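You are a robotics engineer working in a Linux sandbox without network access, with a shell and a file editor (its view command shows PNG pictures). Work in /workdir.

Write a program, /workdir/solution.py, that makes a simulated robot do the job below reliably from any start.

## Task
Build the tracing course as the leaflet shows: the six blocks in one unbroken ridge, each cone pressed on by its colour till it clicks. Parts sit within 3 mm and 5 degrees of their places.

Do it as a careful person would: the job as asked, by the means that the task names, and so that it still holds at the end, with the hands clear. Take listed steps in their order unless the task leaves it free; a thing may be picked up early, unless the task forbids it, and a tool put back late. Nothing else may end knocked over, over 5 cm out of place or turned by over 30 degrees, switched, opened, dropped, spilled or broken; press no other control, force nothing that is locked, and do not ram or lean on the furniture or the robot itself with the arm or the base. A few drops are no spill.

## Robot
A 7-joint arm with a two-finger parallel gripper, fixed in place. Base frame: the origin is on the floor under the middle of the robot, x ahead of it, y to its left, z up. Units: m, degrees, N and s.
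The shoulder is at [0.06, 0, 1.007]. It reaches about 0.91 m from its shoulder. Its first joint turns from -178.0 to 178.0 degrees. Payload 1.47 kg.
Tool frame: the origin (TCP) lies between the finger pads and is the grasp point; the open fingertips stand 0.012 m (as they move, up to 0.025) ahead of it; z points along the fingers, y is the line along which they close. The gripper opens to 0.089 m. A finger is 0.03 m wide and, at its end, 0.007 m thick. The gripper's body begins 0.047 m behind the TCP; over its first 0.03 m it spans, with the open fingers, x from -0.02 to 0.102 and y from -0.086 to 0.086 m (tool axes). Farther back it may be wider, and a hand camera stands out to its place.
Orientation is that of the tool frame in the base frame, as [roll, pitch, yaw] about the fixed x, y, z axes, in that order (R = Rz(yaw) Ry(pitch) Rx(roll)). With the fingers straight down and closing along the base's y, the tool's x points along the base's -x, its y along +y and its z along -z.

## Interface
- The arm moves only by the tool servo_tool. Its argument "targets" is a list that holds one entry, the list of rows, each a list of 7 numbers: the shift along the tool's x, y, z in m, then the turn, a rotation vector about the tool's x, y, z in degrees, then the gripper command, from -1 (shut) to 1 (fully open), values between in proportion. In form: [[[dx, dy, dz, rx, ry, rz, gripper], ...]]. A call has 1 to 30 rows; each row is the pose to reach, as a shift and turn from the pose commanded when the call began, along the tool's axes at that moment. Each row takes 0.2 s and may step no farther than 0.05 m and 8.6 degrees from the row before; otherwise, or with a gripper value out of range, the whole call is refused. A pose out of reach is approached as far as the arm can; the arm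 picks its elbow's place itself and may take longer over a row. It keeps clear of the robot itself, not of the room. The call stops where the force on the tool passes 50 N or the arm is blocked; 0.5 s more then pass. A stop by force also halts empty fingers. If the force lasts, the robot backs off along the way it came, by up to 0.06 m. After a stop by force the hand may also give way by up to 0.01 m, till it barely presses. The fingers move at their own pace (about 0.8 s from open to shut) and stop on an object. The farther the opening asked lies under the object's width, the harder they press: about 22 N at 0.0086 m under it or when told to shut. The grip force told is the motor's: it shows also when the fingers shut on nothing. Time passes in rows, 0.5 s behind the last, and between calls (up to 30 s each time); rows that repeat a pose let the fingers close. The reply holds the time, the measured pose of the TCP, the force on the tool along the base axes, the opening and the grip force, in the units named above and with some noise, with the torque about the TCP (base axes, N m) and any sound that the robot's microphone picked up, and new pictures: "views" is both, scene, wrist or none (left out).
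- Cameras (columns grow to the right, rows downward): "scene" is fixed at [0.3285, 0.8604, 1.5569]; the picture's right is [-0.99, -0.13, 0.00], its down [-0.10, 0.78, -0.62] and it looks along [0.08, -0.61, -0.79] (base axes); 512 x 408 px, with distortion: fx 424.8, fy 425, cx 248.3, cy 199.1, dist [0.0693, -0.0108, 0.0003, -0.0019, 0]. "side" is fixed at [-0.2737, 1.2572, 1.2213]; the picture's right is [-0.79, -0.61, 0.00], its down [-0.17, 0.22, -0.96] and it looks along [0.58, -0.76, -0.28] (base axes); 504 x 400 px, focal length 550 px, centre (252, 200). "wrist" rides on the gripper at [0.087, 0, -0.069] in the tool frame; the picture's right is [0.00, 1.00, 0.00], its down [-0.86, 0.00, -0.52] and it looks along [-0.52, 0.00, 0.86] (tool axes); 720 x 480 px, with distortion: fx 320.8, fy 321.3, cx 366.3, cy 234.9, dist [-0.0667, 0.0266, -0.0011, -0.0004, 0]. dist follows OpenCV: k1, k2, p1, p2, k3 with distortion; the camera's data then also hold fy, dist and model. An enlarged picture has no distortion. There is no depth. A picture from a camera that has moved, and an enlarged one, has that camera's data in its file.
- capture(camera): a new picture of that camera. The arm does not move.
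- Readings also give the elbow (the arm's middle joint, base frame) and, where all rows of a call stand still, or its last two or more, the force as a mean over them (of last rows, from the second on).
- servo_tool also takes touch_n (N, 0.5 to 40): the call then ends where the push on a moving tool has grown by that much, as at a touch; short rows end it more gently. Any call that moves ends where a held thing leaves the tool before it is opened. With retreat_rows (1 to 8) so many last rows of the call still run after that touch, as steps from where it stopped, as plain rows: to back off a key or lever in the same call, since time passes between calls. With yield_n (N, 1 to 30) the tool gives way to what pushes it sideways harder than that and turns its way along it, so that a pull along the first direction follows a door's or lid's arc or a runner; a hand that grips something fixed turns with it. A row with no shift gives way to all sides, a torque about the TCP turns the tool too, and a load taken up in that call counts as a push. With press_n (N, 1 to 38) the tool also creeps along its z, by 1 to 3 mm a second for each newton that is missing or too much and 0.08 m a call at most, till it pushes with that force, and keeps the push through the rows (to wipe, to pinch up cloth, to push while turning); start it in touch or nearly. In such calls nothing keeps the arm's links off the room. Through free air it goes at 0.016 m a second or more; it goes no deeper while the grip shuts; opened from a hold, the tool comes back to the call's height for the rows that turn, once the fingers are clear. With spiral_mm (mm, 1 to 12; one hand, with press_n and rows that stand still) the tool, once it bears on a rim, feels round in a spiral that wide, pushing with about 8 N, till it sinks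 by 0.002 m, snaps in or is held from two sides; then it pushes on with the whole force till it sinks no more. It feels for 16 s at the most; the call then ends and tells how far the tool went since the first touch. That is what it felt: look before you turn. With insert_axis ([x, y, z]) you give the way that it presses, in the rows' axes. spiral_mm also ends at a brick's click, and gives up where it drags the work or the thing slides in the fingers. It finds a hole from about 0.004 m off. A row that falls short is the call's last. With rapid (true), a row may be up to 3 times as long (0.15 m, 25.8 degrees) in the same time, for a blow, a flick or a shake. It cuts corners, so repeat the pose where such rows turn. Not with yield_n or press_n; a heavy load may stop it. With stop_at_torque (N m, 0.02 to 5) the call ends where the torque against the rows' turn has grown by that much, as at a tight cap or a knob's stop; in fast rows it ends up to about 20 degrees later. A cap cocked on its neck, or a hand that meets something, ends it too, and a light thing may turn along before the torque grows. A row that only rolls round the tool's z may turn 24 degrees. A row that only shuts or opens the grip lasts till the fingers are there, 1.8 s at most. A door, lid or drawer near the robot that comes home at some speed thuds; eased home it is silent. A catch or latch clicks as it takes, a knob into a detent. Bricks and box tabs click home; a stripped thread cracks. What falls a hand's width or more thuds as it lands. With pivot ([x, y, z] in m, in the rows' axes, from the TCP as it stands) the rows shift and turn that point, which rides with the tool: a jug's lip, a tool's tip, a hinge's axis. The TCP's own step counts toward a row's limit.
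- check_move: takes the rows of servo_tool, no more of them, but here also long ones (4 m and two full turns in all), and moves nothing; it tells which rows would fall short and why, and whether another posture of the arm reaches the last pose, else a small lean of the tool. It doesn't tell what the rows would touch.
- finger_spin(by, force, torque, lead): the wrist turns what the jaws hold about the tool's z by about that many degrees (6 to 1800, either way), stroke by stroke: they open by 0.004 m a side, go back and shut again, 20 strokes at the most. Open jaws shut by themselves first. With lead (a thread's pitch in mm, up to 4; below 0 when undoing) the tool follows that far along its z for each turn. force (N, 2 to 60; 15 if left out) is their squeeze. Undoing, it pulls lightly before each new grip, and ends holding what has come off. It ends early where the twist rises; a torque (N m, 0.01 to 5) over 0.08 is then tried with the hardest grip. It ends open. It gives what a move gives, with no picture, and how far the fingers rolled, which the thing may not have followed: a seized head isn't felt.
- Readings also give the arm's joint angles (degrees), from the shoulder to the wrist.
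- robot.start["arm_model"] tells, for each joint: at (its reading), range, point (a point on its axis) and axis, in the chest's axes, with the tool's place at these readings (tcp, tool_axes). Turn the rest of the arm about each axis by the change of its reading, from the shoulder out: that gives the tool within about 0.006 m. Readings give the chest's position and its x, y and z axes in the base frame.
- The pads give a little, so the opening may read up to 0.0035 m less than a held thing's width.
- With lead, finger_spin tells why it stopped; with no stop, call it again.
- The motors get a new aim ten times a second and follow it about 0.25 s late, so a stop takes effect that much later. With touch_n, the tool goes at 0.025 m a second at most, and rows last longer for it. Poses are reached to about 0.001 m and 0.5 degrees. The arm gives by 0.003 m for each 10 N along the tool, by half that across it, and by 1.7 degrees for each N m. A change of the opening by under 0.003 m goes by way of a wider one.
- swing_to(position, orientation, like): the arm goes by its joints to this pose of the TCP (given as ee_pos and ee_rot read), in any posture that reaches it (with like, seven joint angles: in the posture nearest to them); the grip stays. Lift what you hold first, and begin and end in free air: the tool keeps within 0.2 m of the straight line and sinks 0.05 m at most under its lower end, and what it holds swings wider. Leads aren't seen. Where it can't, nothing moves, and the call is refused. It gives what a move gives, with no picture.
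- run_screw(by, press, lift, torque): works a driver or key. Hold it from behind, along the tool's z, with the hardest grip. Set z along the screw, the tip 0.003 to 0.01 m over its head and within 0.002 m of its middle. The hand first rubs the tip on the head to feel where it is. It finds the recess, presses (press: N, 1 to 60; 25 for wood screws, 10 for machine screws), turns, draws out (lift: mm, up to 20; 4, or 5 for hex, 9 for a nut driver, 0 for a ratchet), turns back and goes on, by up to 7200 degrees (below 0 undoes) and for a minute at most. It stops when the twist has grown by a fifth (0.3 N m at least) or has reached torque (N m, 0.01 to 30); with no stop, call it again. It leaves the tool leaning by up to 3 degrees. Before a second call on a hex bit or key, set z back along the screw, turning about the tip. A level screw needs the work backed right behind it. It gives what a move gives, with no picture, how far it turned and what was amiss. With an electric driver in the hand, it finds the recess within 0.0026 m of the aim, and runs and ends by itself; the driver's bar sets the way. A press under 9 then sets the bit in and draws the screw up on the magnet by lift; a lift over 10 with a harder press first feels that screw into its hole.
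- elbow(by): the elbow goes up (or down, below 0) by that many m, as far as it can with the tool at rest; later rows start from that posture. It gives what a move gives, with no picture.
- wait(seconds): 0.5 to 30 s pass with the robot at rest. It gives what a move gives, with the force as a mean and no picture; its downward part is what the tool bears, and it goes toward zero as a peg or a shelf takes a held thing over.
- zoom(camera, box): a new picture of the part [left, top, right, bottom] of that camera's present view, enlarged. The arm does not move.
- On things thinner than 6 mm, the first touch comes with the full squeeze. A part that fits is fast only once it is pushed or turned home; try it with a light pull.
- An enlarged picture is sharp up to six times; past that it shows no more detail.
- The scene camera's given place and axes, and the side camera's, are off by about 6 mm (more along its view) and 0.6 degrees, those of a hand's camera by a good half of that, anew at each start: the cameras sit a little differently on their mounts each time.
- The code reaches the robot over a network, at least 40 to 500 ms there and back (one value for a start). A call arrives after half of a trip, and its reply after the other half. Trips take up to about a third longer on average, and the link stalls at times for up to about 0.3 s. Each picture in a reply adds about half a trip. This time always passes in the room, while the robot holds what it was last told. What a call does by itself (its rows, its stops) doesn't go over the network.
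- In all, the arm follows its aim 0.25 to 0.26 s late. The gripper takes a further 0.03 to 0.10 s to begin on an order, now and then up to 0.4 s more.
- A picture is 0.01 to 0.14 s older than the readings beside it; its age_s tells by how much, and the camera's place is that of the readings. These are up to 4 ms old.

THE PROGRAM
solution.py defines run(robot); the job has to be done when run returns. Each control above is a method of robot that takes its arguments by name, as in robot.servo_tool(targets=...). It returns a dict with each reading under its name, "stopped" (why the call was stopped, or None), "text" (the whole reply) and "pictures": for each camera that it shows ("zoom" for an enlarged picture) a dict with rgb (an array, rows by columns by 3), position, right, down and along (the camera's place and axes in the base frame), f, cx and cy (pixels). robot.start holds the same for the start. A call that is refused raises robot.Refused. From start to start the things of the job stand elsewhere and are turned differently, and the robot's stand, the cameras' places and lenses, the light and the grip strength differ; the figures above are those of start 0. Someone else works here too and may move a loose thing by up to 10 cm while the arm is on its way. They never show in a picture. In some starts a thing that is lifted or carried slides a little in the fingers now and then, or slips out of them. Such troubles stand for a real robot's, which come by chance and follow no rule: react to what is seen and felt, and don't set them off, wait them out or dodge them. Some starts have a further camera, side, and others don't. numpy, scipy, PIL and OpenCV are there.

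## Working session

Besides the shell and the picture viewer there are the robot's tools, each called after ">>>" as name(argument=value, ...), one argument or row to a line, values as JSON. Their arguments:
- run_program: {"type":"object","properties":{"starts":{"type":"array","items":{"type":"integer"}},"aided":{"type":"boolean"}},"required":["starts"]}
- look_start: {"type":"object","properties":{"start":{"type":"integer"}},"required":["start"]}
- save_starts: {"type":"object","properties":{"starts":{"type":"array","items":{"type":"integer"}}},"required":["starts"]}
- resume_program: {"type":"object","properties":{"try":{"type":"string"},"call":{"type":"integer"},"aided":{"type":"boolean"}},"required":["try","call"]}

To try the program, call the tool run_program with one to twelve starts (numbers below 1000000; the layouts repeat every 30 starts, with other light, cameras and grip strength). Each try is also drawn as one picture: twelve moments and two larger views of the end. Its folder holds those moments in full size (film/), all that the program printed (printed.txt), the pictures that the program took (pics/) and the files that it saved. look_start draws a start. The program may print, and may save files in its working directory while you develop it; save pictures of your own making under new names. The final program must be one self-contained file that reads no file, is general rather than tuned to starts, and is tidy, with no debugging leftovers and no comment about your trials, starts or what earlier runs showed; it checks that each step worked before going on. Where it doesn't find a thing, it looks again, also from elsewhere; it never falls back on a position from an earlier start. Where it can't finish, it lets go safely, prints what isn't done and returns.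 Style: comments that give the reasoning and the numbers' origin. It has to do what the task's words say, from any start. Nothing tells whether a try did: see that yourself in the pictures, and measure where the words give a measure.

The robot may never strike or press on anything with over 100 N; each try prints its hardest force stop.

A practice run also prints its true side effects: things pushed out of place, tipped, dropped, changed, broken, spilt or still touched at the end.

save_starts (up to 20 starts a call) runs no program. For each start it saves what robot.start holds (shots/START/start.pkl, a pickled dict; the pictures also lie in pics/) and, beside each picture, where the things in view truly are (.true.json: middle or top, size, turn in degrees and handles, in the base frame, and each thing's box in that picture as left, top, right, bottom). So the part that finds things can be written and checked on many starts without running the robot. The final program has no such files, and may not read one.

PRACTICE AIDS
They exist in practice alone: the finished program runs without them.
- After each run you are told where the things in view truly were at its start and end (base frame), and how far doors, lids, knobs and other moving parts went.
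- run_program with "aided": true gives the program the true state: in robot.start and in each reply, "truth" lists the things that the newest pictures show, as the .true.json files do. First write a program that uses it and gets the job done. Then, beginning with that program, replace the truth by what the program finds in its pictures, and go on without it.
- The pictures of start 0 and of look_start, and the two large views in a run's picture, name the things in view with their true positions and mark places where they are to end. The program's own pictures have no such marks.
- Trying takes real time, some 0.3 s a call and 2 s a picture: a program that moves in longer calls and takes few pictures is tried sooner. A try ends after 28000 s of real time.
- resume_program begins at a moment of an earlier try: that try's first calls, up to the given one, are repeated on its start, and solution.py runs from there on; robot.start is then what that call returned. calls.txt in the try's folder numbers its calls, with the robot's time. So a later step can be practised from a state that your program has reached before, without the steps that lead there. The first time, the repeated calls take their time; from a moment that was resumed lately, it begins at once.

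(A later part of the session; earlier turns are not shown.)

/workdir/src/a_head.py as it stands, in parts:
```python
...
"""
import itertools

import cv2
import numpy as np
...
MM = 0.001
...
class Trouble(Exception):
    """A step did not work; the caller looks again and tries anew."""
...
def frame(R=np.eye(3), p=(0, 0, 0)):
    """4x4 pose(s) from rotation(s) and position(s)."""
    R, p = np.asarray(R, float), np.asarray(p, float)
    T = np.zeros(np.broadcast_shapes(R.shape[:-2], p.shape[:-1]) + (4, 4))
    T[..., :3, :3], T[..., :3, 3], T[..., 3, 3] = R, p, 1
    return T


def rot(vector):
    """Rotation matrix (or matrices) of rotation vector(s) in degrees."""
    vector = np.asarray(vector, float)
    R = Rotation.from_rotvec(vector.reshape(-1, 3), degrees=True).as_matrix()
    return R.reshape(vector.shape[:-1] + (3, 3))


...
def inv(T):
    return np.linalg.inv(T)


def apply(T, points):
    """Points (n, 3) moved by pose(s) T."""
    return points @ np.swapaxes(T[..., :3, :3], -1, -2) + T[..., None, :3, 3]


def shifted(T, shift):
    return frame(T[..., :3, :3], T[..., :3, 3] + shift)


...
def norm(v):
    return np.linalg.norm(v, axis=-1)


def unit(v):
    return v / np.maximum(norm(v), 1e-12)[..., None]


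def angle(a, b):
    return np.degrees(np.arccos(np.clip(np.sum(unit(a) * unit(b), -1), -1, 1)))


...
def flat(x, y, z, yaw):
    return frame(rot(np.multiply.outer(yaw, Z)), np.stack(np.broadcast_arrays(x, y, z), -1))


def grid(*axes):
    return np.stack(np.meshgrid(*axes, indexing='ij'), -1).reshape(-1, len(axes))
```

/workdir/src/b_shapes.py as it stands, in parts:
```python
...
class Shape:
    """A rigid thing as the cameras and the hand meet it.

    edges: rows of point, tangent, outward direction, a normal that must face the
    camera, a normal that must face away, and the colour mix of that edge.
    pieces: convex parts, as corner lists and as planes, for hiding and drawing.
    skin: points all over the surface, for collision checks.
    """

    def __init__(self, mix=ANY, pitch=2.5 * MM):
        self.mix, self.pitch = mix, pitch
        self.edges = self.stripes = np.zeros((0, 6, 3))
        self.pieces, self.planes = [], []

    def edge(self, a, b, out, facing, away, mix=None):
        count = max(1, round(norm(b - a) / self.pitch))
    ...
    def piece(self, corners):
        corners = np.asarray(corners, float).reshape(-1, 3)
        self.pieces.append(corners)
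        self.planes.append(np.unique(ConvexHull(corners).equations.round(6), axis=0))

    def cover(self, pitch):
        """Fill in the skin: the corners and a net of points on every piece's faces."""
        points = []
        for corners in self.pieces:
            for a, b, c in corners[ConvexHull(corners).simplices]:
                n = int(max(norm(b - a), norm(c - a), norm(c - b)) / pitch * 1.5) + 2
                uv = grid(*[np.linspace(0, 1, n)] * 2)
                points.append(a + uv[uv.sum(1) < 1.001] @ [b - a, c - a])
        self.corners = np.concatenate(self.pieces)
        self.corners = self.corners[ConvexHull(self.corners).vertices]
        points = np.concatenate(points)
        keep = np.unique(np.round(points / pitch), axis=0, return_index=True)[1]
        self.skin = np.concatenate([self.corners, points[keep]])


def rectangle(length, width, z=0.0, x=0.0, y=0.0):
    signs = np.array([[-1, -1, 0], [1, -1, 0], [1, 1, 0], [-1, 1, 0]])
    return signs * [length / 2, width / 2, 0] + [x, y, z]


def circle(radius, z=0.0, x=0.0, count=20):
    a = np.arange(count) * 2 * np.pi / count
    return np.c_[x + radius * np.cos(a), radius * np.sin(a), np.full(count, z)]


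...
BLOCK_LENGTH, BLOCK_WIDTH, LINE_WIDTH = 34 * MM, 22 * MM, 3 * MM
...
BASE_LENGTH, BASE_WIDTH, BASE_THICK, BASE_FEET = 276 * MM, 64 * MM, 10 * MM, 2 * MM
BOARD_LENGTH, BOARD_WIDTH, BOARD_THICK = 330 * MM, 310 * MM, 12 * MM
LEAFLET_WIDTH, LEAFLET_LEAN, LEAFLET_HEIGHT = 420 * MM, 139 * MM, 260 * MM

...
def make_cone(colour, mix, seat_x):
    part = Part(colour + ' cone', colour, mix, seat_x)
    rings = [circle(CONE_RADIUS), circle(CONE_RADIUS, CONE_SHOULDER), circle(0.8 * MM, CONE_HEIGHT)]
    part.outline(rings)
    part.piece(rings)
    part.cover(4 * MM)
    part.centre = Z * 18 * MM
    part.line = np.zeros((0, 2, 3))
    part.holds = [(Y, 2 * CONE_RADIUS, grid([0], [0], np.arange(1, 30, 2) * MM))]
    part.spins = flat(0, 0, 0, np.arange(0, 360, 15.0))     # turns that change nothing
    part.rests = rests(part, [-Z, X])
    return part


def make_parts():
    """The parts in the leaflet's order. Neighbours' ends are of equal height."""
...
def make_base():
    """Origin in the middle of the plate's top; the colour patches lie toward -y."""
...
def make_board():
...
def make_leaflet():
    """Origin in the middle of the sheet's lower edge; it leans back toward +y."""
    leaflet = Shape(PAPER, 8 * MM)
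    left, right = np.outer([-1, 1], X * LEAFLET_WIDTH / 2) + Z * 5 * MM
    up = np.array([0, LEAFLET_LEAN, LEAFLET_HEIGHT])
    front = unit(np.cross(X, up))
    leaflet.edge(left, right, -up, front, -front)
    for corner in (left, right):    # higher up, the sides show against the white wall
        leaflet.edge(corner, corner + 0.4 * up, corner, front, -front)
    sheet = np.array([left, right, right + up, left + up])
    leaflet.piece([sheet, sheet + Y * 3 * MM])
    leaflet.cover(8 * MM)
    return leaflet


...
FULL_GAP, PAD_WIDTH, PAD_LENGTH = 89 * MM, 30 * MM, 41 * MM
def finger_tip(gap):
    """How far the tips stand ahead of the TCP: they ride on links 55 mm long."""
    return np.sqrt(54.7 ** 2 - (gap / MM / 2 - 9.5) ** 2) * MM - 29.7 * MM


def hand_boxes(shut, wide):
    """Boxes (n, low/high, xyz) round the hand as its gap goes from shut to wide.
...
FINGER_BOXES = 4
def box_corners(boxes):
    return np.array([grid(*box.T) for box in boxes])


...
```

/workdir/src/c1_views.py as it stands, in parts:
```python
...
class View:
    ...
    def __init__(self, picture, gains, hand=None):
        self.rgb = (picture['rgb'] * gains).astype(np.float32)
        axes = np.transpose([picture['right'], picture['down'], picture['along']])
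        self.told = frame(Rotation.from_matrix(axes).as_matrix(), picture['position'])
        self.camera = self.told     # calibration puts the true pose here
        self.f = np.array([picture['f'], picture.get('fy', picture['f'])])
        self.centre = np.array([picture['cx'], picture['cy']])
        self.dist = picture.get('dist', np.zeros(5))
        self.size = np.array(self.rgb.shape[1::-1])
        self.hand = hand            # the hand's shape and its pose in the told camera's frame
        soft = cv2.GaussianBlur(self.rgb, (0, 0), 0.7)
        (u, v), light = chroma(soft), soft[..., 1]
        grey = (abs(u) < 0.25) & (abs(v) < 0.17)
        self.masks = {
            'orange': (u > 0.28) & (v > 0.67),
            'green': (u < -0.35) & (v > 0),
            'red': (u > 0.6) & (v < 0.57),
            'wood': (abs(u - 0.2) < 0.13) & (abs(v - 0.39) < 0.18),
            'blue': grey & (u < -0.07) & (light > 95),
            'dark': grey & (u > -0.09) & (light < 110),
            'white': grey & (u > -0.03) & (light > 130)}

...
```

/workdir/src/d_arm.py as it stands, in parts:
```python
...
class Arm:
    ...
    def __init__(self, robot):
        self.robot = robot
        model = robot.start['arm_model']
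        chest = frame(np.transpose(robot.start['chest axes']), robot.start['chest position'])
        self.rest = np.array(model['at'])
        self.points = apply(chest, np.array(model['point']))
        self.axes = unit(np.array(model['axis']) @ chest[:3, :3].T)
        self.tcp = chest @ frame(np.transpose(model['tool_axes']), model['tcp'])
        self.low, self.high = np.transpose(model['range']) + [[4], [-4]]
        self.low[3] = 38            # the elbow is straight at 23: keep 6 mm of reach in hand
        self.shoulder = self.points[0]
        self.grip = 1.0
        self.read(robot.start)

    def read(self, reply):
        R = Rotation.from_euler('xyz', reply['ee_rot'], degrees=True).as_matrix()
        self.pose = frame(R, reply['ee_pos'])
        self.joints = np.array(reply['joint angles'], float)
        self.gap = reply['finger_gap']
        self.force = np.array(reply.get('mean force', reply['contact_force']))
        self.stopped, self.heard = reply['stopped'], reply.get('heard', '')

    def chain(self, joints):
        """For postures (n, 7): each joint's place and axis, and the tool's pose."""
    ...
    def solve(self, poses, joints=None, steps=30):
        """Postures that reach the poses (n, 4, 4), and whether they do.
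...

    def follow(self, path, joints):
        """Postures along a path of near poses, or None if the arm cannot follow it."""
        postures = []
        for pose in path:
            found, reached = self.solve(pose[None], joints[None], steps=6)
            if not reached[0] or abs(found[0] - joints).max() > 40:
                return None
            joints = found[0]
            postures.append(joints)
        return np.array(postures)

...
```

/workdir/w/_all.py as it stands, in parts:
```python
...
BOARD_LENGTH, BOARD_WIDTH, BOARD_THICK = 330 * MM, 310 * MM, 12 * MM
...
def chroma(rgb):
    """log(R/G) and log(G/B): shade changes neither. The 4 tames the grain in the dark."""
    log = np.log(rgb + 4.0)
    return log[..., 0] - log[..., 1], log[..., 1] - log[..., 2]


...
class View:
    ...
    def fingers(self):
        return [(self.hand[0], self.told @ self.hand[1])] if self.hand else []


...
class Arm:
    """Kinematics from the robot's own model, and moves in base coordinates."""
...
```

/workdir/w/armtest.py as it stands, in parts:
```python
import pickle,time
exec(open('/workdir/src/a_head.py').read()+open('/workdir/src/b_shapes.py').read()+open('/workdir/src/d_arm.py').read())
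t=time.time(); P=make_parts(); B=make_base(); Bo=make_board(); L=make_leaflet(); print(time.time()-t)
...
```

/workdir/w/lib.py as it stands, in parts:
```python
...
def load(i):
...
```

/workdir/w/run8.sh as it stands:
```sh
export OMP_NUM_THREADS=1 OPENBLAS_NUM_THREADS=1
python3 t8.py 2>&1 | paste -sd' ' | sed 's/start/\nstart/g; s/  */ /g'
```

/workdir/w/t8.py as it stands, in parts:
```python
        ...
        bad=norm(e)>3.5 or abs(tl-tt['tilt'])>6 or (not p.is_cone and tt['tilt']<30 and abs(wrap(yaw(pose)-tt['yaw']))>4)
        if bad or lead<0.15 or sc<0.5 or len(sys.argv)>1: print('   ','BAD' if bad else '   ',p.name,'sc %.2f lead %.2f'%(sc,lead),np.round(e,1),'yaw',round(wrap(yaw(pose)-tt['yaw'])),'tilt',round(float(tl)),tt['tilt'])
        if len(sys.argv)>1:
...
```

View /workdir/w/m.png

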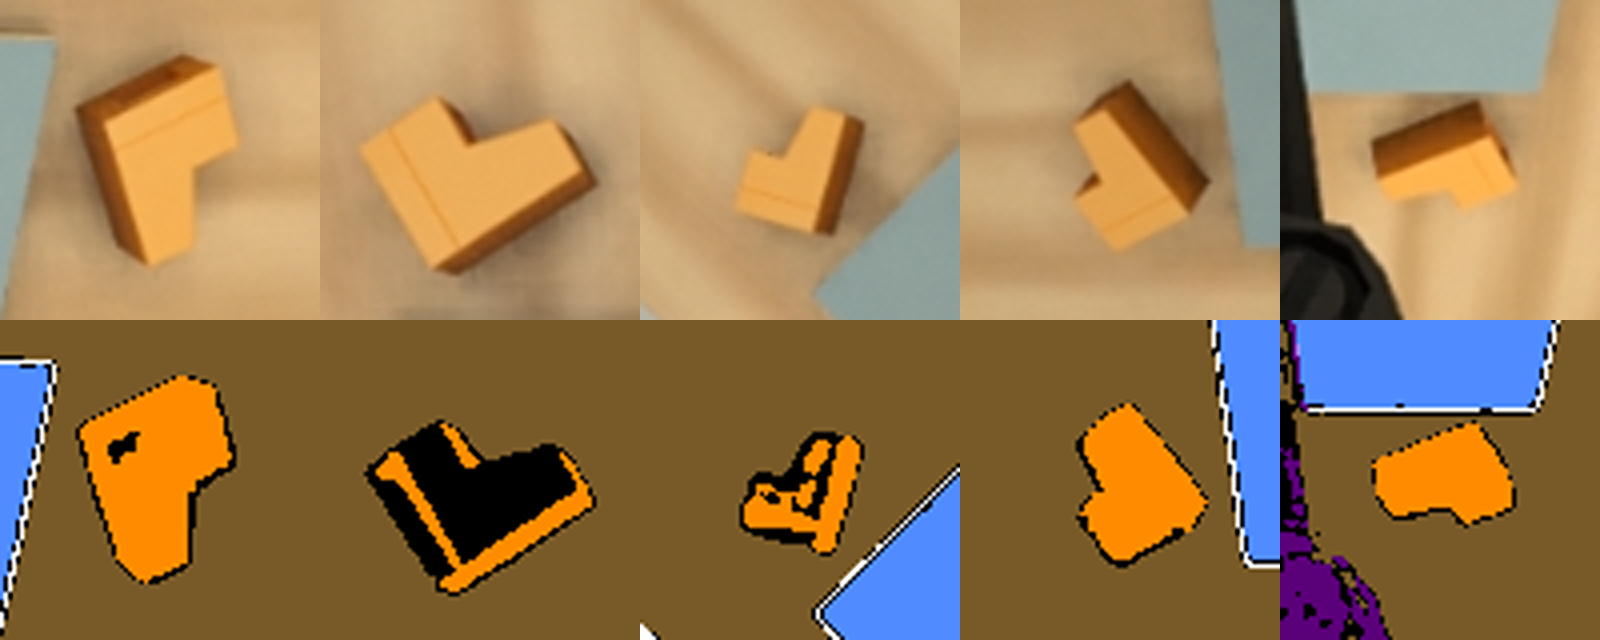

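```bash
cd /workdir/w && python3 - <<'EOF'
from lib import *
parts=make_parts(); R=pickle.load(open('parts.pkl','rb')); F=pickle.load(open('fine.pkl','rb')); L=make_leaflet()
for i in range(30):
    D,T,views=load(i); mount,P=F[i]; O=[];W=[];G=[];Rd=[]
    for v in views:
        v.camera=v.told@mount
        soft=cv2.GaussianBlur(v.rgb,(0,0),0.7); u,w=chroma(soft); uv=np.dstack([u,w,u+w])
        th=[(p,R[i][p.name][0]) for p in parts if R[i][p.name][1]>-0.2]
        free=~v.cover(v.fingers(),12)
        er=lambda m,k: cv2.erode(np.uint8(m),np.ones((k,k),np.uint8))>0
        O.append(uv[er(v.cover([t for t in th if not t[0].is_cone]),5)&free&(soft[...,0]>170)])
        G.append(uv[er(v.cover([t for t in th if t[0].colour=='green']),5)&free]); Rd.append(uv[er(v.cover([t for t in th if t[0].colour=='red']),5)&free])
        sq=Shape(); sq.piece([rectangle(.6,.5,z) for z in(0,-.01)])
        W.append(uv[v.cover([(sq,P[0])])&free&~v.cover(th+[(L,P[2])],4)&(u+w>0.3)&(w>0.2)&(u>0)])
    O,W,G,Rd=map(np.concatenate,(O,W,G,Rd))
    print(i,'orange',np.round(np.percentile(O,1,0),2),'wood',np.round(np.percentile(W,99.5,0),2),'green u',np.round(np.percentile(G[:,0],95),2),'red u,v',np.round(np.percentile(Rd[:,0],3),2),np.round(np.percentile(Rd[:,1],97),2))
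EOF
```

```text
0 orange [0.37 0.65 1.03] wood [0.29 0.45 0.68] green u -0.31 red u,v 0.66 0.15
1 orange [0.34 0.64 1.  ] wood [0.44 0.77 1.17] green u -0.59 red u,v 0.71 0.24
2 orange [0.4  0.67 1.07] wood [0.27 0.45 0.7 ] green u -0.6 red u,v 0.61 0.26
3 orange [0.42 0.66 1.09] wood [0.46 0.59 1.05] green u -0.52 red u,v 0.71 0.21
4 orange [0.44 0.74 1.2 ] wood [0.49 0.65 1.14] green u -0.6 red u,v 0.63 0.23
5 orange [0.42 0.7  1.13] wood [0.26 0.44 0.68] green u -0.57 red u,v 0.76 0.19
6 orange [0.42 0.76 1.23] wood [0.5  0.64 1.13] green u -0.61 red u,v 0.63 0.15
7 orange [0.4  0.63 1.05] wood [0.25 0.44 0.67] green u -0.6 red u,v 0.65 0.21
8 orange [0.37 0.65 1.05] wood [0.26 0.45 0.71] green u -0.55 red u,v 0.66 0.25
9 orange [0.36 0.63 1.01] wood [0.51 0.65 1.16] green u -0.57 red u,v 0.8 0.51
10 orange [0.36 0.65 1.04] wood [0.49 0.64 1.13] green u -0.38 red u,v 0.76 0.41
11 orange [0.36 0.64 1.01] wood [0.51 0.74 1.25] green u -0.58 red u,v 0.73 0.23
12 orange [0.36 0.6  0.98] wood [0.26 0.48 0.74] green u -0.56 red u,v 0.67 0.38
13 orange [0.41 0.67 1.09] wood [0.25 0.44 0.68] green u -0.46 red u,v 0.51 1.4
14 orange [0.38 0.67 1.08] wood [0.36 0.45 0.78] green u -0.51 red u,v 0.67 0.27
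15 orange [0.36 0.67 1.04] wood [0.28 0.45 0.69] green u -0.55 red u,v 0.75 0.36
16 orange [0.26 0.65 0.96] wood [0.26 0.46 0.71] green u -0.32 red u,v 0.66 0.15
17 orange [0.42 0.68 1.12] wood [0.49 0.63 1.12] green u -0.56 red u,v 0.65 0.23
18 orange [0.37 0.65 1.04] wood [0.5  0.69 1.19] green u -0.63 red u,v 0.67 0.18
19 orange [0.32 0.61 0.97] wood [0.47 0.64 1.11] green u -0.56 red u,v 0.88 0.3
20 orange [0.34 0.64 1.01] wood [0.46 0.61 1.07] green u -0.33 red u,v 0.62 0.22
21 orange [0.37 0.67 1.04] wood [0.52 0.73 1.25] green u -0.3 red u,v 0.71 0.26
22 orange [0.38 0.61 0.99] wood [0.27 0.46 0.72] green u -0.58 red u,v 0.66 0.15
23 orange [0.37 0.68 1.08] wood [0.25 0.44 0.67] green u -0.56 red u,v 0.74 0.4
24 orange [0.43 0.71 1.16] wood [0.3  0.45 0.7 ] green u -0.29 red u,v 0.69 0.27
25 orange [0.36 0.65 1.02] wood [0.49 0.67 1.15] green u -0.49 red u,v 0.71 0.17
26 orange [0.45 0.79 1.24] wood [0.25 0.44 0.68] green u -0.57 red u,v 0.83 0.25
27 orange [0.26 0.62 0.95] wood [0.47 0.63 1.1 ] green u -0.33 red u,v 0.71 0.25
28 orange [0.35 0.61 0.97] wood [0.24 0.44 0.66] green u -0.48 red u,v 0.64 0.15
29 orange [0.25 0.65 0.95] wood [0.48 0.63 1.11] green u -0.5 red u,v 0.75 0.21
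```

```bash
cd /workdir && python3 - <<'EOF'
s=open('src/c1_views.py').read()
s=s.replace("""        self.masks = {
            'orange': (u > 0.28) & (v > 0.67),
            'green': (u < -0.35) & (v > 0),
            'red': (u > 0.6) & (v < 0.57),""","""        self.masks = {              # u + v is under 0.75 on wood, over 0.95 on a block in glare
            'orange': (u > 0.18) & (v > 0.53) & (u + v > 0.83),
            'green': (u < -0.27) & (v > 0.1),
            'red': (u > 0.55) & (v < 0.53),""")
s=s.replace("(abs(v - 0.39) < 0.18)","(abs(v - 0.37) < 0.15)").replace("'dark': grey & (u > -0.09) & (light < 110)","'dark': grey & (u > -0.09) & (light < 125)")
open('src/c1_views.py','w').write(s)
s=open('src/b_shapes.py').read()
s=s.replace("np.arange(0, 360, 15.0))     # turns","np.arange(0, 360, 30.0))     # turns")
s=s.replace("""    leaflet.piece([sheet, sheet + Y * 3 * MM])
    leaflet.cover(8 * MM)
""","""    leaflet.piece([*sheet, *(sheet[:2] + Y * LEAFLET_DEPTH)])       # with its prop
""")
s=s.replace("LEAFLET_WIDTH, LEAFLET_LEAN, LEAFLET_HEIGHT = 420 * MM, 139 * MM, 260 * MM","LEAFLET_WIDTH, LEAFLET_HEIGHT = 420 * MM, 260 * MM\nLEAFLET_LEAN, LEAFLET_DEPTH = 139 * MM, 190 * MM")
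a=s.index("    def cover(self, pitch):"); b=s.index("def rectangle(")
s=s[:a]+'''    @cached_property
    def corners(self):
        points = np.concatenate(self.pieces)
        return points[ConvexHull(points).vertices]


'''+s[b:]
import re
s=re.sub(r"    (part|base|board)\.cover\(\d \* MM\)\n","",s)
s=s.replace("    skin: points all over the surface, for collision checks.\n","    stripes: like edges, for the black line on a block.\n").replace("for hiding and drawing.","for hiding and for heights.")
open('src/b_shapes.py','w').write(s)
s=open('src/a_head.py').read()
s=s.replace("import itertools\n","import itertools\nfrom functools import cached_property, lru_cache\n")
open('src/a_head.py','w').write(s)
EOF
cat > src/e_plan.py <<'EOF'


# ---------------------------------------------------------------- room for the hand

OPENING = 10 * MM       # the fingers open this much wider than the part
TRAVEL = 100 * MM       # height over the bench for crossing it: the built peak stands 82 mm
TIGHT, EASY, WIDE = 2, 6, 14        # margins, mm


class Terrain:
    """The height of everything on the bench in 1 mm cells, widened by each margin.

    What is over it is free, and stays free on any way straight up.
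    """
    HALF = 1000

    def __init__(self, things, bench, shoulder):
        heights = np.full((2 * self.HALF,) * 2, bench, np.float32)
        for shape, pose in things:
            for corners, planes in zip(shape.pieces, shape.planes):
                cells = self.cells(apply(pose, corners))
                (i0, j0), (i1, j1) = cells.min(0), cells.max(0) + 1
                normals = planes[:, :3] @ pose[:3, :3].T + 1e-7 * Z
                xy = (grid(range(i0, i1), range(j0, j1)) - self.HALF) * MM - pose[:2, 3]
                z = pose[2, 3] - (xy @ normals[:, :2].T + planes[:, 3]) / normals[:, 2]
                top, bottom = z[:, normals[:, 2] > 0].min(1), z[:, normals[:, 2] < 0].max(1)
                patch = heights[i0:i1, j0:j1]
                np.maximum(patch, np.where(top >= bottom, top, 0).reshape(patch.shape), out=patch)
        # The robot's own column, with its shoulder: 85 mm in radius.
        cv2.circle(heights, self.cells(shoulder)[::-1].tolist(), 85, shoulder[2] + 0.1, -1)
        self.maps = {m: cv2.dilate(heights, cv2.getStructuringElement(cv2.MORPH_ELLIPSE, (2 * m + 1,) * 2))
                     for m in (TIGHT, EASY, WIDE)}

    def cells(self, points):
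        return np.clip(np.rint(points[..., :2] / MM).astype(int) + self.HALF, 0, 2 * self.HALF - 1)

    def room(self, points, margin):
        """How high the lowest of the points (..., n, 3) is over the widened heights."""
        cells = self.cells(points)
        return (points[..., 2] - self.maps[margin][cells[..., 0], cells[..., 1]]).min(-1)


class Level:
    """Stands in for the terrain where a part would lie on open ground."""

    @staticmethod
    def room(points, margin):
        return points[..., 2].min(-1)


def box_net(boxes, pitch, edges_only):
    """Points on the boxes' faces, or on their edges alone."""
    nets = []
    for low, high in boxes:
        net = grid(*[np.linspace(a, b, int(np.ceil((b - a) / pitch)) + 1) for a, b in zip(low, high)])
        nets.append(net[np.sum((net == low) | (net == high), 1) > edges_only])
    return np.concatenate(nets)


@lru_cache
def hand_points(width, fine):
    """Points on the fingers and on the rest of the hand, from open to shut on this width."""
    boxes = hand_boxes(width, width + OPENING)
    if fine:
        return box_net(boxes[:FINGER_BOXES], 3.5 * MM, False), box_net(boxes[FINGER_BOXES:], 9 * MM, False)
    return box_net(boxes[:2], 15 * MM, True), box_corners(boxes[2:]).reshape(-1, 3)


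def hand_cost(terrain, tools, width, fine):
    """0 for tool poses with ample room, more for tight ones, inf where the hand would touch."""
    fingers, body = (apply(tools, points) for points in hand_points(width, fine))
    fits = (terrain.room(fingers, TIGHT) > 2.5 * MM) & (terrain.room(body, EASY) > 6 * MM)
    cost = (np.clip(1 - terrain.room(fingers, EASY) / (6 * MM), 0, 1)
            + np.clip(1 - terrain.room(body, WIDE) / (15 * MM), 0, 1))
    return np.where(fits, cost, np.inf)


def arm_clear(arm, terrain, joints):
    """Whether the wrist and forearm, as balls 65 mm in radius, keep off the terrain."""
    points, _, tool = arm.chain(joints)
    middles = [tool[:, :3, 3] - back * tool[:, :3, 2] for back in (0.21, 0.25)]
    middles += [points[:, 5] + share * (points[:, 3] - points[:, 5]) for share in (0, 0.15, 0.3)]
    ball = 65 * MM * unit(grid([-1, 0, 1], [-1, 0, 1], [-1, 0]))
    return terrain.room((np.stack(middles, 1)[:, :, None] + ball).reshape(len(joints), -1, 3), WIDE) > 0


def raised(tools, height, load=np.zeros((1, 3))):
    """The tool poses moved up till the hand and its load are over this height.

    They move in the plane of the pads, so that a leaning part stays between them.
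    """
    closing = tools[..., :3, 1]
    up = Z - closing * np.clip(closing[..., 2:], -0.5, 0.5)
    points = np.concatenate([*hand_points(BLOCK_LENGTH, False), load])
    lack = np.maximum(0, height - apply(tools, points)[..., 2].min(-1))
    return shifted(tools, up * (lack / up[..., 2])[..., None])


# ---------------------------------------------------------------- choosing grasps

REGRASP = 2.5           # the cost of setting a part down and taking it anew


class Grasps:
    """All ways to hold a part: the tool's pose in its frame, the width, and a cost."""

    def __init__(self, part):
        poses, widths, costs = [], [], []
        for (axis, width, cells), side, tilt in itertools.product(part.holds, (1, -1), range(0, 360, 10)):
            if part.is_cone and side < 0:       # its spins cover that
                continue
            z = rot(tilt * axis) @ -Z
            R = np.c_[np.cross(side * axis, z), side * axis, z]
            x, _, depth = (cells @ R).T
            # The middle of the pads' ends, across and along the fingers. The part
            # stays 6 mm short of the palm.
            deepest = (part.corners @ z).min() + finger_tip(width) + 41 * MM
            ends = grid((x.min() + x.max()) / 2 + np.arange(-18, 19, 2) * MM, [0],
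                        np.arange(depth.min() + 5 * MM, min(deepest, depth.max() + 14 * MM), 2 * MM))
            under = ((abs(x - ends[:, :1]) < PAD_WIDTH / 2 - MM) & (depth < ends[:, 2:] - MM)
                     & (depth > ends[:, 2:] - PAD_LENGTH))
            # Ample is 3.6 square cm of a face, or 22 mm of a cone's side.
            share = under.sum(1) / (11 if part.is_cone else 90)
            middle = under @ cells / np.maximum(under.sum(1), 1)[:, None]
            lopsided = abs(middle @ R[:, 0] - ends[:, 0])
            cost = 2 * np.maximum(0, 1 - share) + (norm(middle - part.centre) + lopsided) / (30 * MM)
            good = share > (0.4 if part.is_cone else 0.2)
            poses.append(frame(R, (ends[good] - Z * finger_tip(width)) @ R.T))
            widths.append(np.full(good.sum(), width))
            costs.append(cost[good])
        self.poses, self.widths, self.costs = map(np.concatenate, (poses, widths, costs))


class Station:
    """A place for a part, and what it costs to hold it there, by spin and grasp.

    The costs begin as cheap lower bounds; check() makes some of them exact. With no
    arm, reach is not asked for.
    """

    def __init__(self, part, grasps, pose, terrain, arm=None, bench=0.0, is_seat=False):
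        self.grasps, self.terrain, self.arm, self.bench = grasps, terrain, arm, bench
        self.poses = pose @ (part.spins if arm else part.spins[:1])
        along = np.einsum('kab,nb->kna', self.poses[:, :3, :3], grasps.poses[:, :3, 2])
        tilt = angle(along, -Z)
        self.cost = np.where(tilt < 72, (tilt / (25 if is_seat else 50)) ** 2, np.inf)
        self.checked = np.full(len(grasps.costs), arm is None)
        if arm:
            wrist = apply(self.poses, grasps.poses[:, :3, 3]) - arm.wrist_back * along
            self.cost[norm(wrist - arm.shoulder) > arm.wrist_reach] = np.inf
        if is_seat:
            # Best with the fingers closing across the row and the camera over its free end.
            axes = np.einsum('kb,nbc->knc', part.spins[:, 0, :3], grasps.poses[:, :3, :2])
            free_end = -1 if part.colour == 'green' else 1
            self.cost += 0.6 * abs(axes[..., 1]) + 0.2 * (1 - free_end * axes[..., 0])
        self.base_cost = self.cost.copy()
        self.rate(np.arange(len(grasps.costs)), False)

    def rate(self, indices, fine):
        for width in np.unique(self.grasps.widths[indices]):
            some = indices[self.grasps.widths[indices] == width]
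            spin, at = np.nonzero(np.isfinite(self.cost[:, some]))
            at = some[at]
            tools = self.poses[spin] @ self.grasps.poses[at]
            cost = self.base_cost[spin, at] + hand_cost(self.terrain, tools, width, fine)
            self.cost[spin, at] = np.maximum(self.cost[spin, at], cost)

    def check(self, indices):
        indices = indices[~self.checked[indices]]
        self.checked[indices] = True
        self.rate(indices, True)
        spin, at = np.nonzero(np.isfinite(self.cost[:, indices]))
        if len(at):
            tools = self.poses[spin] @ self.grasps.poses[indices[at]]
            joints, low = self.arm.solve(tools)
            _, high = self.arm.solve(raised(tools, self.bench + TRAVEL), joints, steps=8)
            good = low & high & arm_clear(self.arm, self.terrain, joints)
            self.cost[spin, indices[at]] += np.where(good, self.arm.strain(joints), np.inf)

    def pose_for(self, grasp):
        """The part's pose here, spun as suits that grasp best."""
        return self.poses[self.cost[:, grasp].argmin()]


def best_grasp(stations, extra=0.0, slack=0.25):
    """The grasp that suits all the stations best, to within slack, and its cost."""
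    while True:
        total = stations[0].grasps.costs + extra + sum(s.cost.min(0) for s in stations)
        exact = np.all([s.checked for s in stations], 0)
        best = np.where(exact, total, np.inf).argmin()
        cost = total[best] if exact[best] else np.inf
        hopeful = np.flatnonzero(~exact & (total < cost - slack))
        if not len(hopeful):
            return best, cost
        hopeful = hopeful[np.argsort(total[hopeful])]
        # The most hopeful, and a spread of the rest: near-equal grasps fail alike.
        batch = np.unique(np.r_[hopeful[:24], hopeful[::len(hopeful) // 24 + 1]])
        for station in stations:
            station.check(batch)
            batch = batch[np.isfinite(station.cost[:, batch].min(0))]


@dataclass
class Step:
    """Take a part from one pose to another with one grasp."""
    part: Part
    start: np.ndarray
    end: np.ndarray
    grasp: np.ndarray
    width: float
    is_seat: bool


class Planner:
    """Finds the next move of a part: to its seat, or to a spot where it lies better."""

    def __init__(self, world, arm, part, without=()):
        self.world, self.arm, self.part = world, arm, part
        self.grasps = grasps_of(part)
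        self.terrain = world.terrain([part, *without])
        self.here = self.station(world.poses[part])

    def station(self, pose, is_seat=False):
        return Station(self.part, self.grasps, pose, self.terrain, self.arm, self.world.bench, is_seat)

    def step(self, there, grasp, is_seat=False):
        return Step(self.part, self.here.pose_for(grasp), there.pose_for(grasp),
                    self.grasps.poses[grasp], self.grasps.widths[grasp], is_seat)

    def parks(self, rest):
        for spot in self.world.free_spots(self.part):
            yield [self.station(flat(*spot, yaw) @ rest) for yaw in
                   ([0] if self.part.is_cone and rest[2, 2] > 0.9 else range(0, 360, 45))]

    def toward_seat(self):
        """The first step of the cheapest way to the seat, or None."""
        seat = self.station(self.world.base_pose @ self.part.seat, True)
        grasp, best = best_grasp([self.here, seat])
        step = self.step(seat, grasp, True) if best < np.inf else None
        if best < REGRASP + 1:
            return step
        # On open ground, what remains to do from each way to lie, and with each grasp.
        ideals = [Station(self.part, self.grasps, rest, Level) for rest in self.part.rests]
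        costs = np.array([ideal.cost[0] for ideal in ideals])
        to_go = np.array([best_grasp([seat, ideal])[1] for ideal in ideals])
        for _ in range(3):
            onward = (costs + to_go[:, None]).min(0) + REGRASP
            to_go = np.minimum(to_go, (costs + self.grasps.costs + onward).min(1))
        bounds = REGRASP + to_go + [best_grasp([self.here, ideal])[1] for ideal in ideals]
        for i in np.argsort(bounds):
            for parks in self.parks(self.part.rests[i]) if bounds[i] < best - 1.5 else ():
                for park in parks:
                    grasp, cost = best_grasp([self.here, park])
                    if cost + REGRASP + to_go[i] < best:
                        cost += REGRASP + min(best_grasp([park, seat])[1], best_grasp([park], onward)[1])
                        if cost < best:
                            best, step = cost, self.step(park, grasp)
                if best < bounds[i] + 1.5:
                    break
        return step

    def aside(self):
        """A step that sets the part down on a free spot the way it lies, or None."""
        rests = self.part.rests
        for parks in self.parks(rests[np.argmax(rests[:, 2, :3] @ self.here.poses[0, 2, :3])]):
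            for park in parks:
                grasp, cost = best_grasp([self.here, park])
                if cost < np.inf:
                    return self.step(park, grasp)
        return None


grasps_of = lru_cache(Grasps)


def next_step(world, arm, part):
    """The next move for this part, or for a loose one that is in its way."""
    step = Planner(world, arm, part).toward_seat()
    places = np.array([world.poses[part], world.base_pose @ part.seat])[:, :3, 3]
    distance = {other: norm(places - world.poses[other][:3, 3]).min()
                for other in world.loose() if other is not part and other in world.poses}
    near = sorted((other for other in distance if distance[other] < 0.12), key=distance.get)
    for movers in [[other] for other in near] + [near]:
        if not step and movers and Planner(world, arm, part, movers).toward_seat():
            step = Planner(world, arm, movers[0]).aside()
    if not step:
        raise Trouble(f'no way found to take the {part.name} to its place')
    return step
EOF
sed -i 's/^from functools import/from dataclasses import dataclass\nfrom functools import/' src/a_head.py
python3 - <<'EOF'
s=open('/workdir/src/d_arm.py').read()
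s=s.replace("""        self.low[3] = 38            # the elbow is straight at 23: keep 6 mm of reach in hand
        self.shoulder = self.points[0]
""","""        self.low[3] = 33            # the elbow is straight at 23: keep 2.5 mm of reach in hand
        self.shoulder = self.points[0]
        # The wrist is where the tool's axis passes nearest to the sixth joint.
        self.wrist_back = (self.tcp[:3, 3] - self.points[5]) @ self.tcp[:3, 2]
        wrist = self.tcp[:3, 3] - self.wrist_back * self.tcp[:3, 2]
        self.wrist_reach = norm(np.diff([self.shoulder, self.points[3], self.points[5], wrist], axis=0)).sum()
""")
s=s.replace("""    def follow(self""","""    def strain(self, joints):
        \"\"\"0 for postures 12 degrees or more from all joint limits, up to 1 at a limit.\"\"\"
        spare = np.minimum(joints - self.low, self.high - joints).min(-1)
        return np.clip(1 - spare / 12, 0, 1)

    def follow(self""")
open('/workdir/src/d_arm.py','w').write(s)
EOF
cat > src/f_world.py <<'EOF'


# ---------------------------------------------------------------- what is where

BENCH_GUESS = 0.74      # a usual bench height, to begin the search from


class World:
    """The things on the bench, as last seen."""

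    def __init__(self, shoulder):
        self.shoulder = shoulder
        self.parts, self.base = make_parts(), make_base()
        self.board, self.leaflet = make_board(), make_leaflet()
        self.bench = BENCH_GUESS
        self.board_pose = self.base_pose = self.leaflet_pose = None
        self.poses, self.seated = {}, set()

    def loose(self):
        return [part for part in self.parts if part not in self.seated]

    def placed(self, without=()):
        """(shape, pose) pairs of the parts whose places are known."""
        return [(part, pose) for part, pose in self.poses.items() if part not in without]

    def terrain(self, without=()):
        fixtures = [(self.board, self.board_pose), (self.base, self.base_pose),
                    (self.leaflet, self.leaflet_pose)]
        things = [thing for thing in fixtures if thing[1] is not None] + self.placed(without)
        return Terrain(things, self.bench, self.shoulder)

    def free_spots(self, part, count=4):
        """Spots on the board with room round them, those at an easy reach first."""
        ticks = [np.arange(-size / 2 + 35 * MM, size / 2 - 34 * MM, 10 * MM)
                 for size in (BOARD_LENGTH, BOARD_WIDTH)]
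        spots = apply(self.board_pose, grid(*ticks, [0]))
        beside = abs(apply(inv(self.base_pose), spots)[:, :2]) - [BASE_LENGTH / 2, BASE_WIDTH / 2]
        room = norm(np.maximum(beside, 0))
        for other, pose in self.placed([part]):
            room = np.minimum(room, norm(spots[:, None, :2] - apply(pose, other.corners)[:, :2]).min(1))
        merit = np.minimum(room, 70 * MM) - 0.2 * abs(norm(spots[:, :2] - self.shoulder[:2]) - 0.47)
        merit[room < 40 * MM] = -np.inf
        chosen = []
        while len(chosen) < count and merit.max() > -np.inf:
            chosen.append(spots[merit.argmax()])
            merit[norm(spots - chosen[-1]) < 60 * MM] = -np.inf
        return chosen
EOF
cd w && sed -i 's/^python3 t8.py/python3 t8.py/' run8.sh && sed -i 's/lead<0.15 or sc<0.5/lead<0.1 or sc<0.35/' t8.py && bash run8.sh | grep -v "t [0-9.]* *$"
```

```text
start 5 t 16.7 green cone sc 0.31 lead 0.58 [-0.7 2.2 -0.1] yaw 161 tilt 93 90 
start 7 t 12.9 wave block sc 1.49 lead 0.06 [0.2 1.3 0. ] yaw 1 tilt 0 0 
start 11 t 12.7 wave block sc 1.44 lead 0.10 [ 1.4 -0.1 1.8] yaw -1 tilt 2 0 
start 16 t 14.3 hollow block sc 0.25 lead 0.71 [0.7 1.4 0.7] yaw 1 tilt 88 90 
start 24 t 17.8 BAD hollow block sc -0.58 lead -0.39 [ 1.7 13.8 2.4] yaw 4 tilt 170 71 
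```

```bash
cd /workdir/w && cat > t10.py <<'EOF'
from lib import *
R=pickle.load(open('parts.pkl','rb')); F=pickle.load(open('fine.pkl','rb'))
class Fake: pass
def snap(w,p,pose):
    rs=p.rests
    if p.is_cone:
        z=pose[:3,2]; y=unit(np.cross(z,Z)) if abs(z[2])<.9 else Y
        if abs(z[2])>=.9: return flat(*pose[:3,3],0)
        z=unit(z*[1,1,0]); return frame(np.c_[np.cross(y,z),y,z],pose[:3,3])
    return pose
w=None
for i in list(map(int,sys.argv[1:])) or range(30):
    r=Fake(); r.start=pickle.load(open(f'/workdir/shots/{i}/start.pkl','rb')); arm=Arm(r)
    if w is None: w=World(arm.shoulder)
    mount,P=F[i]; w.board_pose,w.base_pose,w.leaflet_pose=P; w.bench=P[0,2,3]-BOARD_THICK-0.0005
    w.poses={p:snap(w,p,R[i][p.name][0]) for p in w.parts}; w.seated=set()
    out=[]; t0=time.time()
    for p in w.parts:
        for k in range(5):
            t=time.time()
            try: s=next_step(w,arm,p)
            except Trouble as e: out.append(f'!!!{p.name}'); w.seated.add(p); w.poses[p]=w.base_pose@p.seat; break
            a,b=s.start@s.grasp,s.end@s.grasp
            tl=lambda T: int(round(angle(T[:3,2],-Z)*(1 if T[2,0]>0 else -1)))
            if not s.is_seat or abs(tl(a))>5 or abs(tl(b))>5 or k: out.append(f"{s.part.name.split()[0]}{'' if s.is_seat else '~%d'%angle(s.end[:3,2],Z)}({tl(a)},{tl(b)}{',X' if s.width>.03 else ''})")
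            w.poses[s.part]=s.end
            if s.is_seat: w.seated.add(p); break
    print(i,' '.join(out),'t %.0f'%(time.time()-t0),flush=True)
EOF
export OMP_NUM_THREADS=1 OPENBLAS_NUM_THREADS=1; timeout 250 python3 t10.py 0 1 2 3
```

```text
0 ramp(-10,-10) step~89(-10,30) step(60,-30) hollow(-10,-10) green(-10,-10) t 15
1 ramp(-10,-10) step~89(1,0,X) step~0(-40,50,X) step(0,1) t 15
2 peak(10,9) wave(10,9) green(-10,-9) red(20,19) t 6
3 hollow(-10,-10) green~0(-20,70) green(0,0) red(10,10) t 12
```

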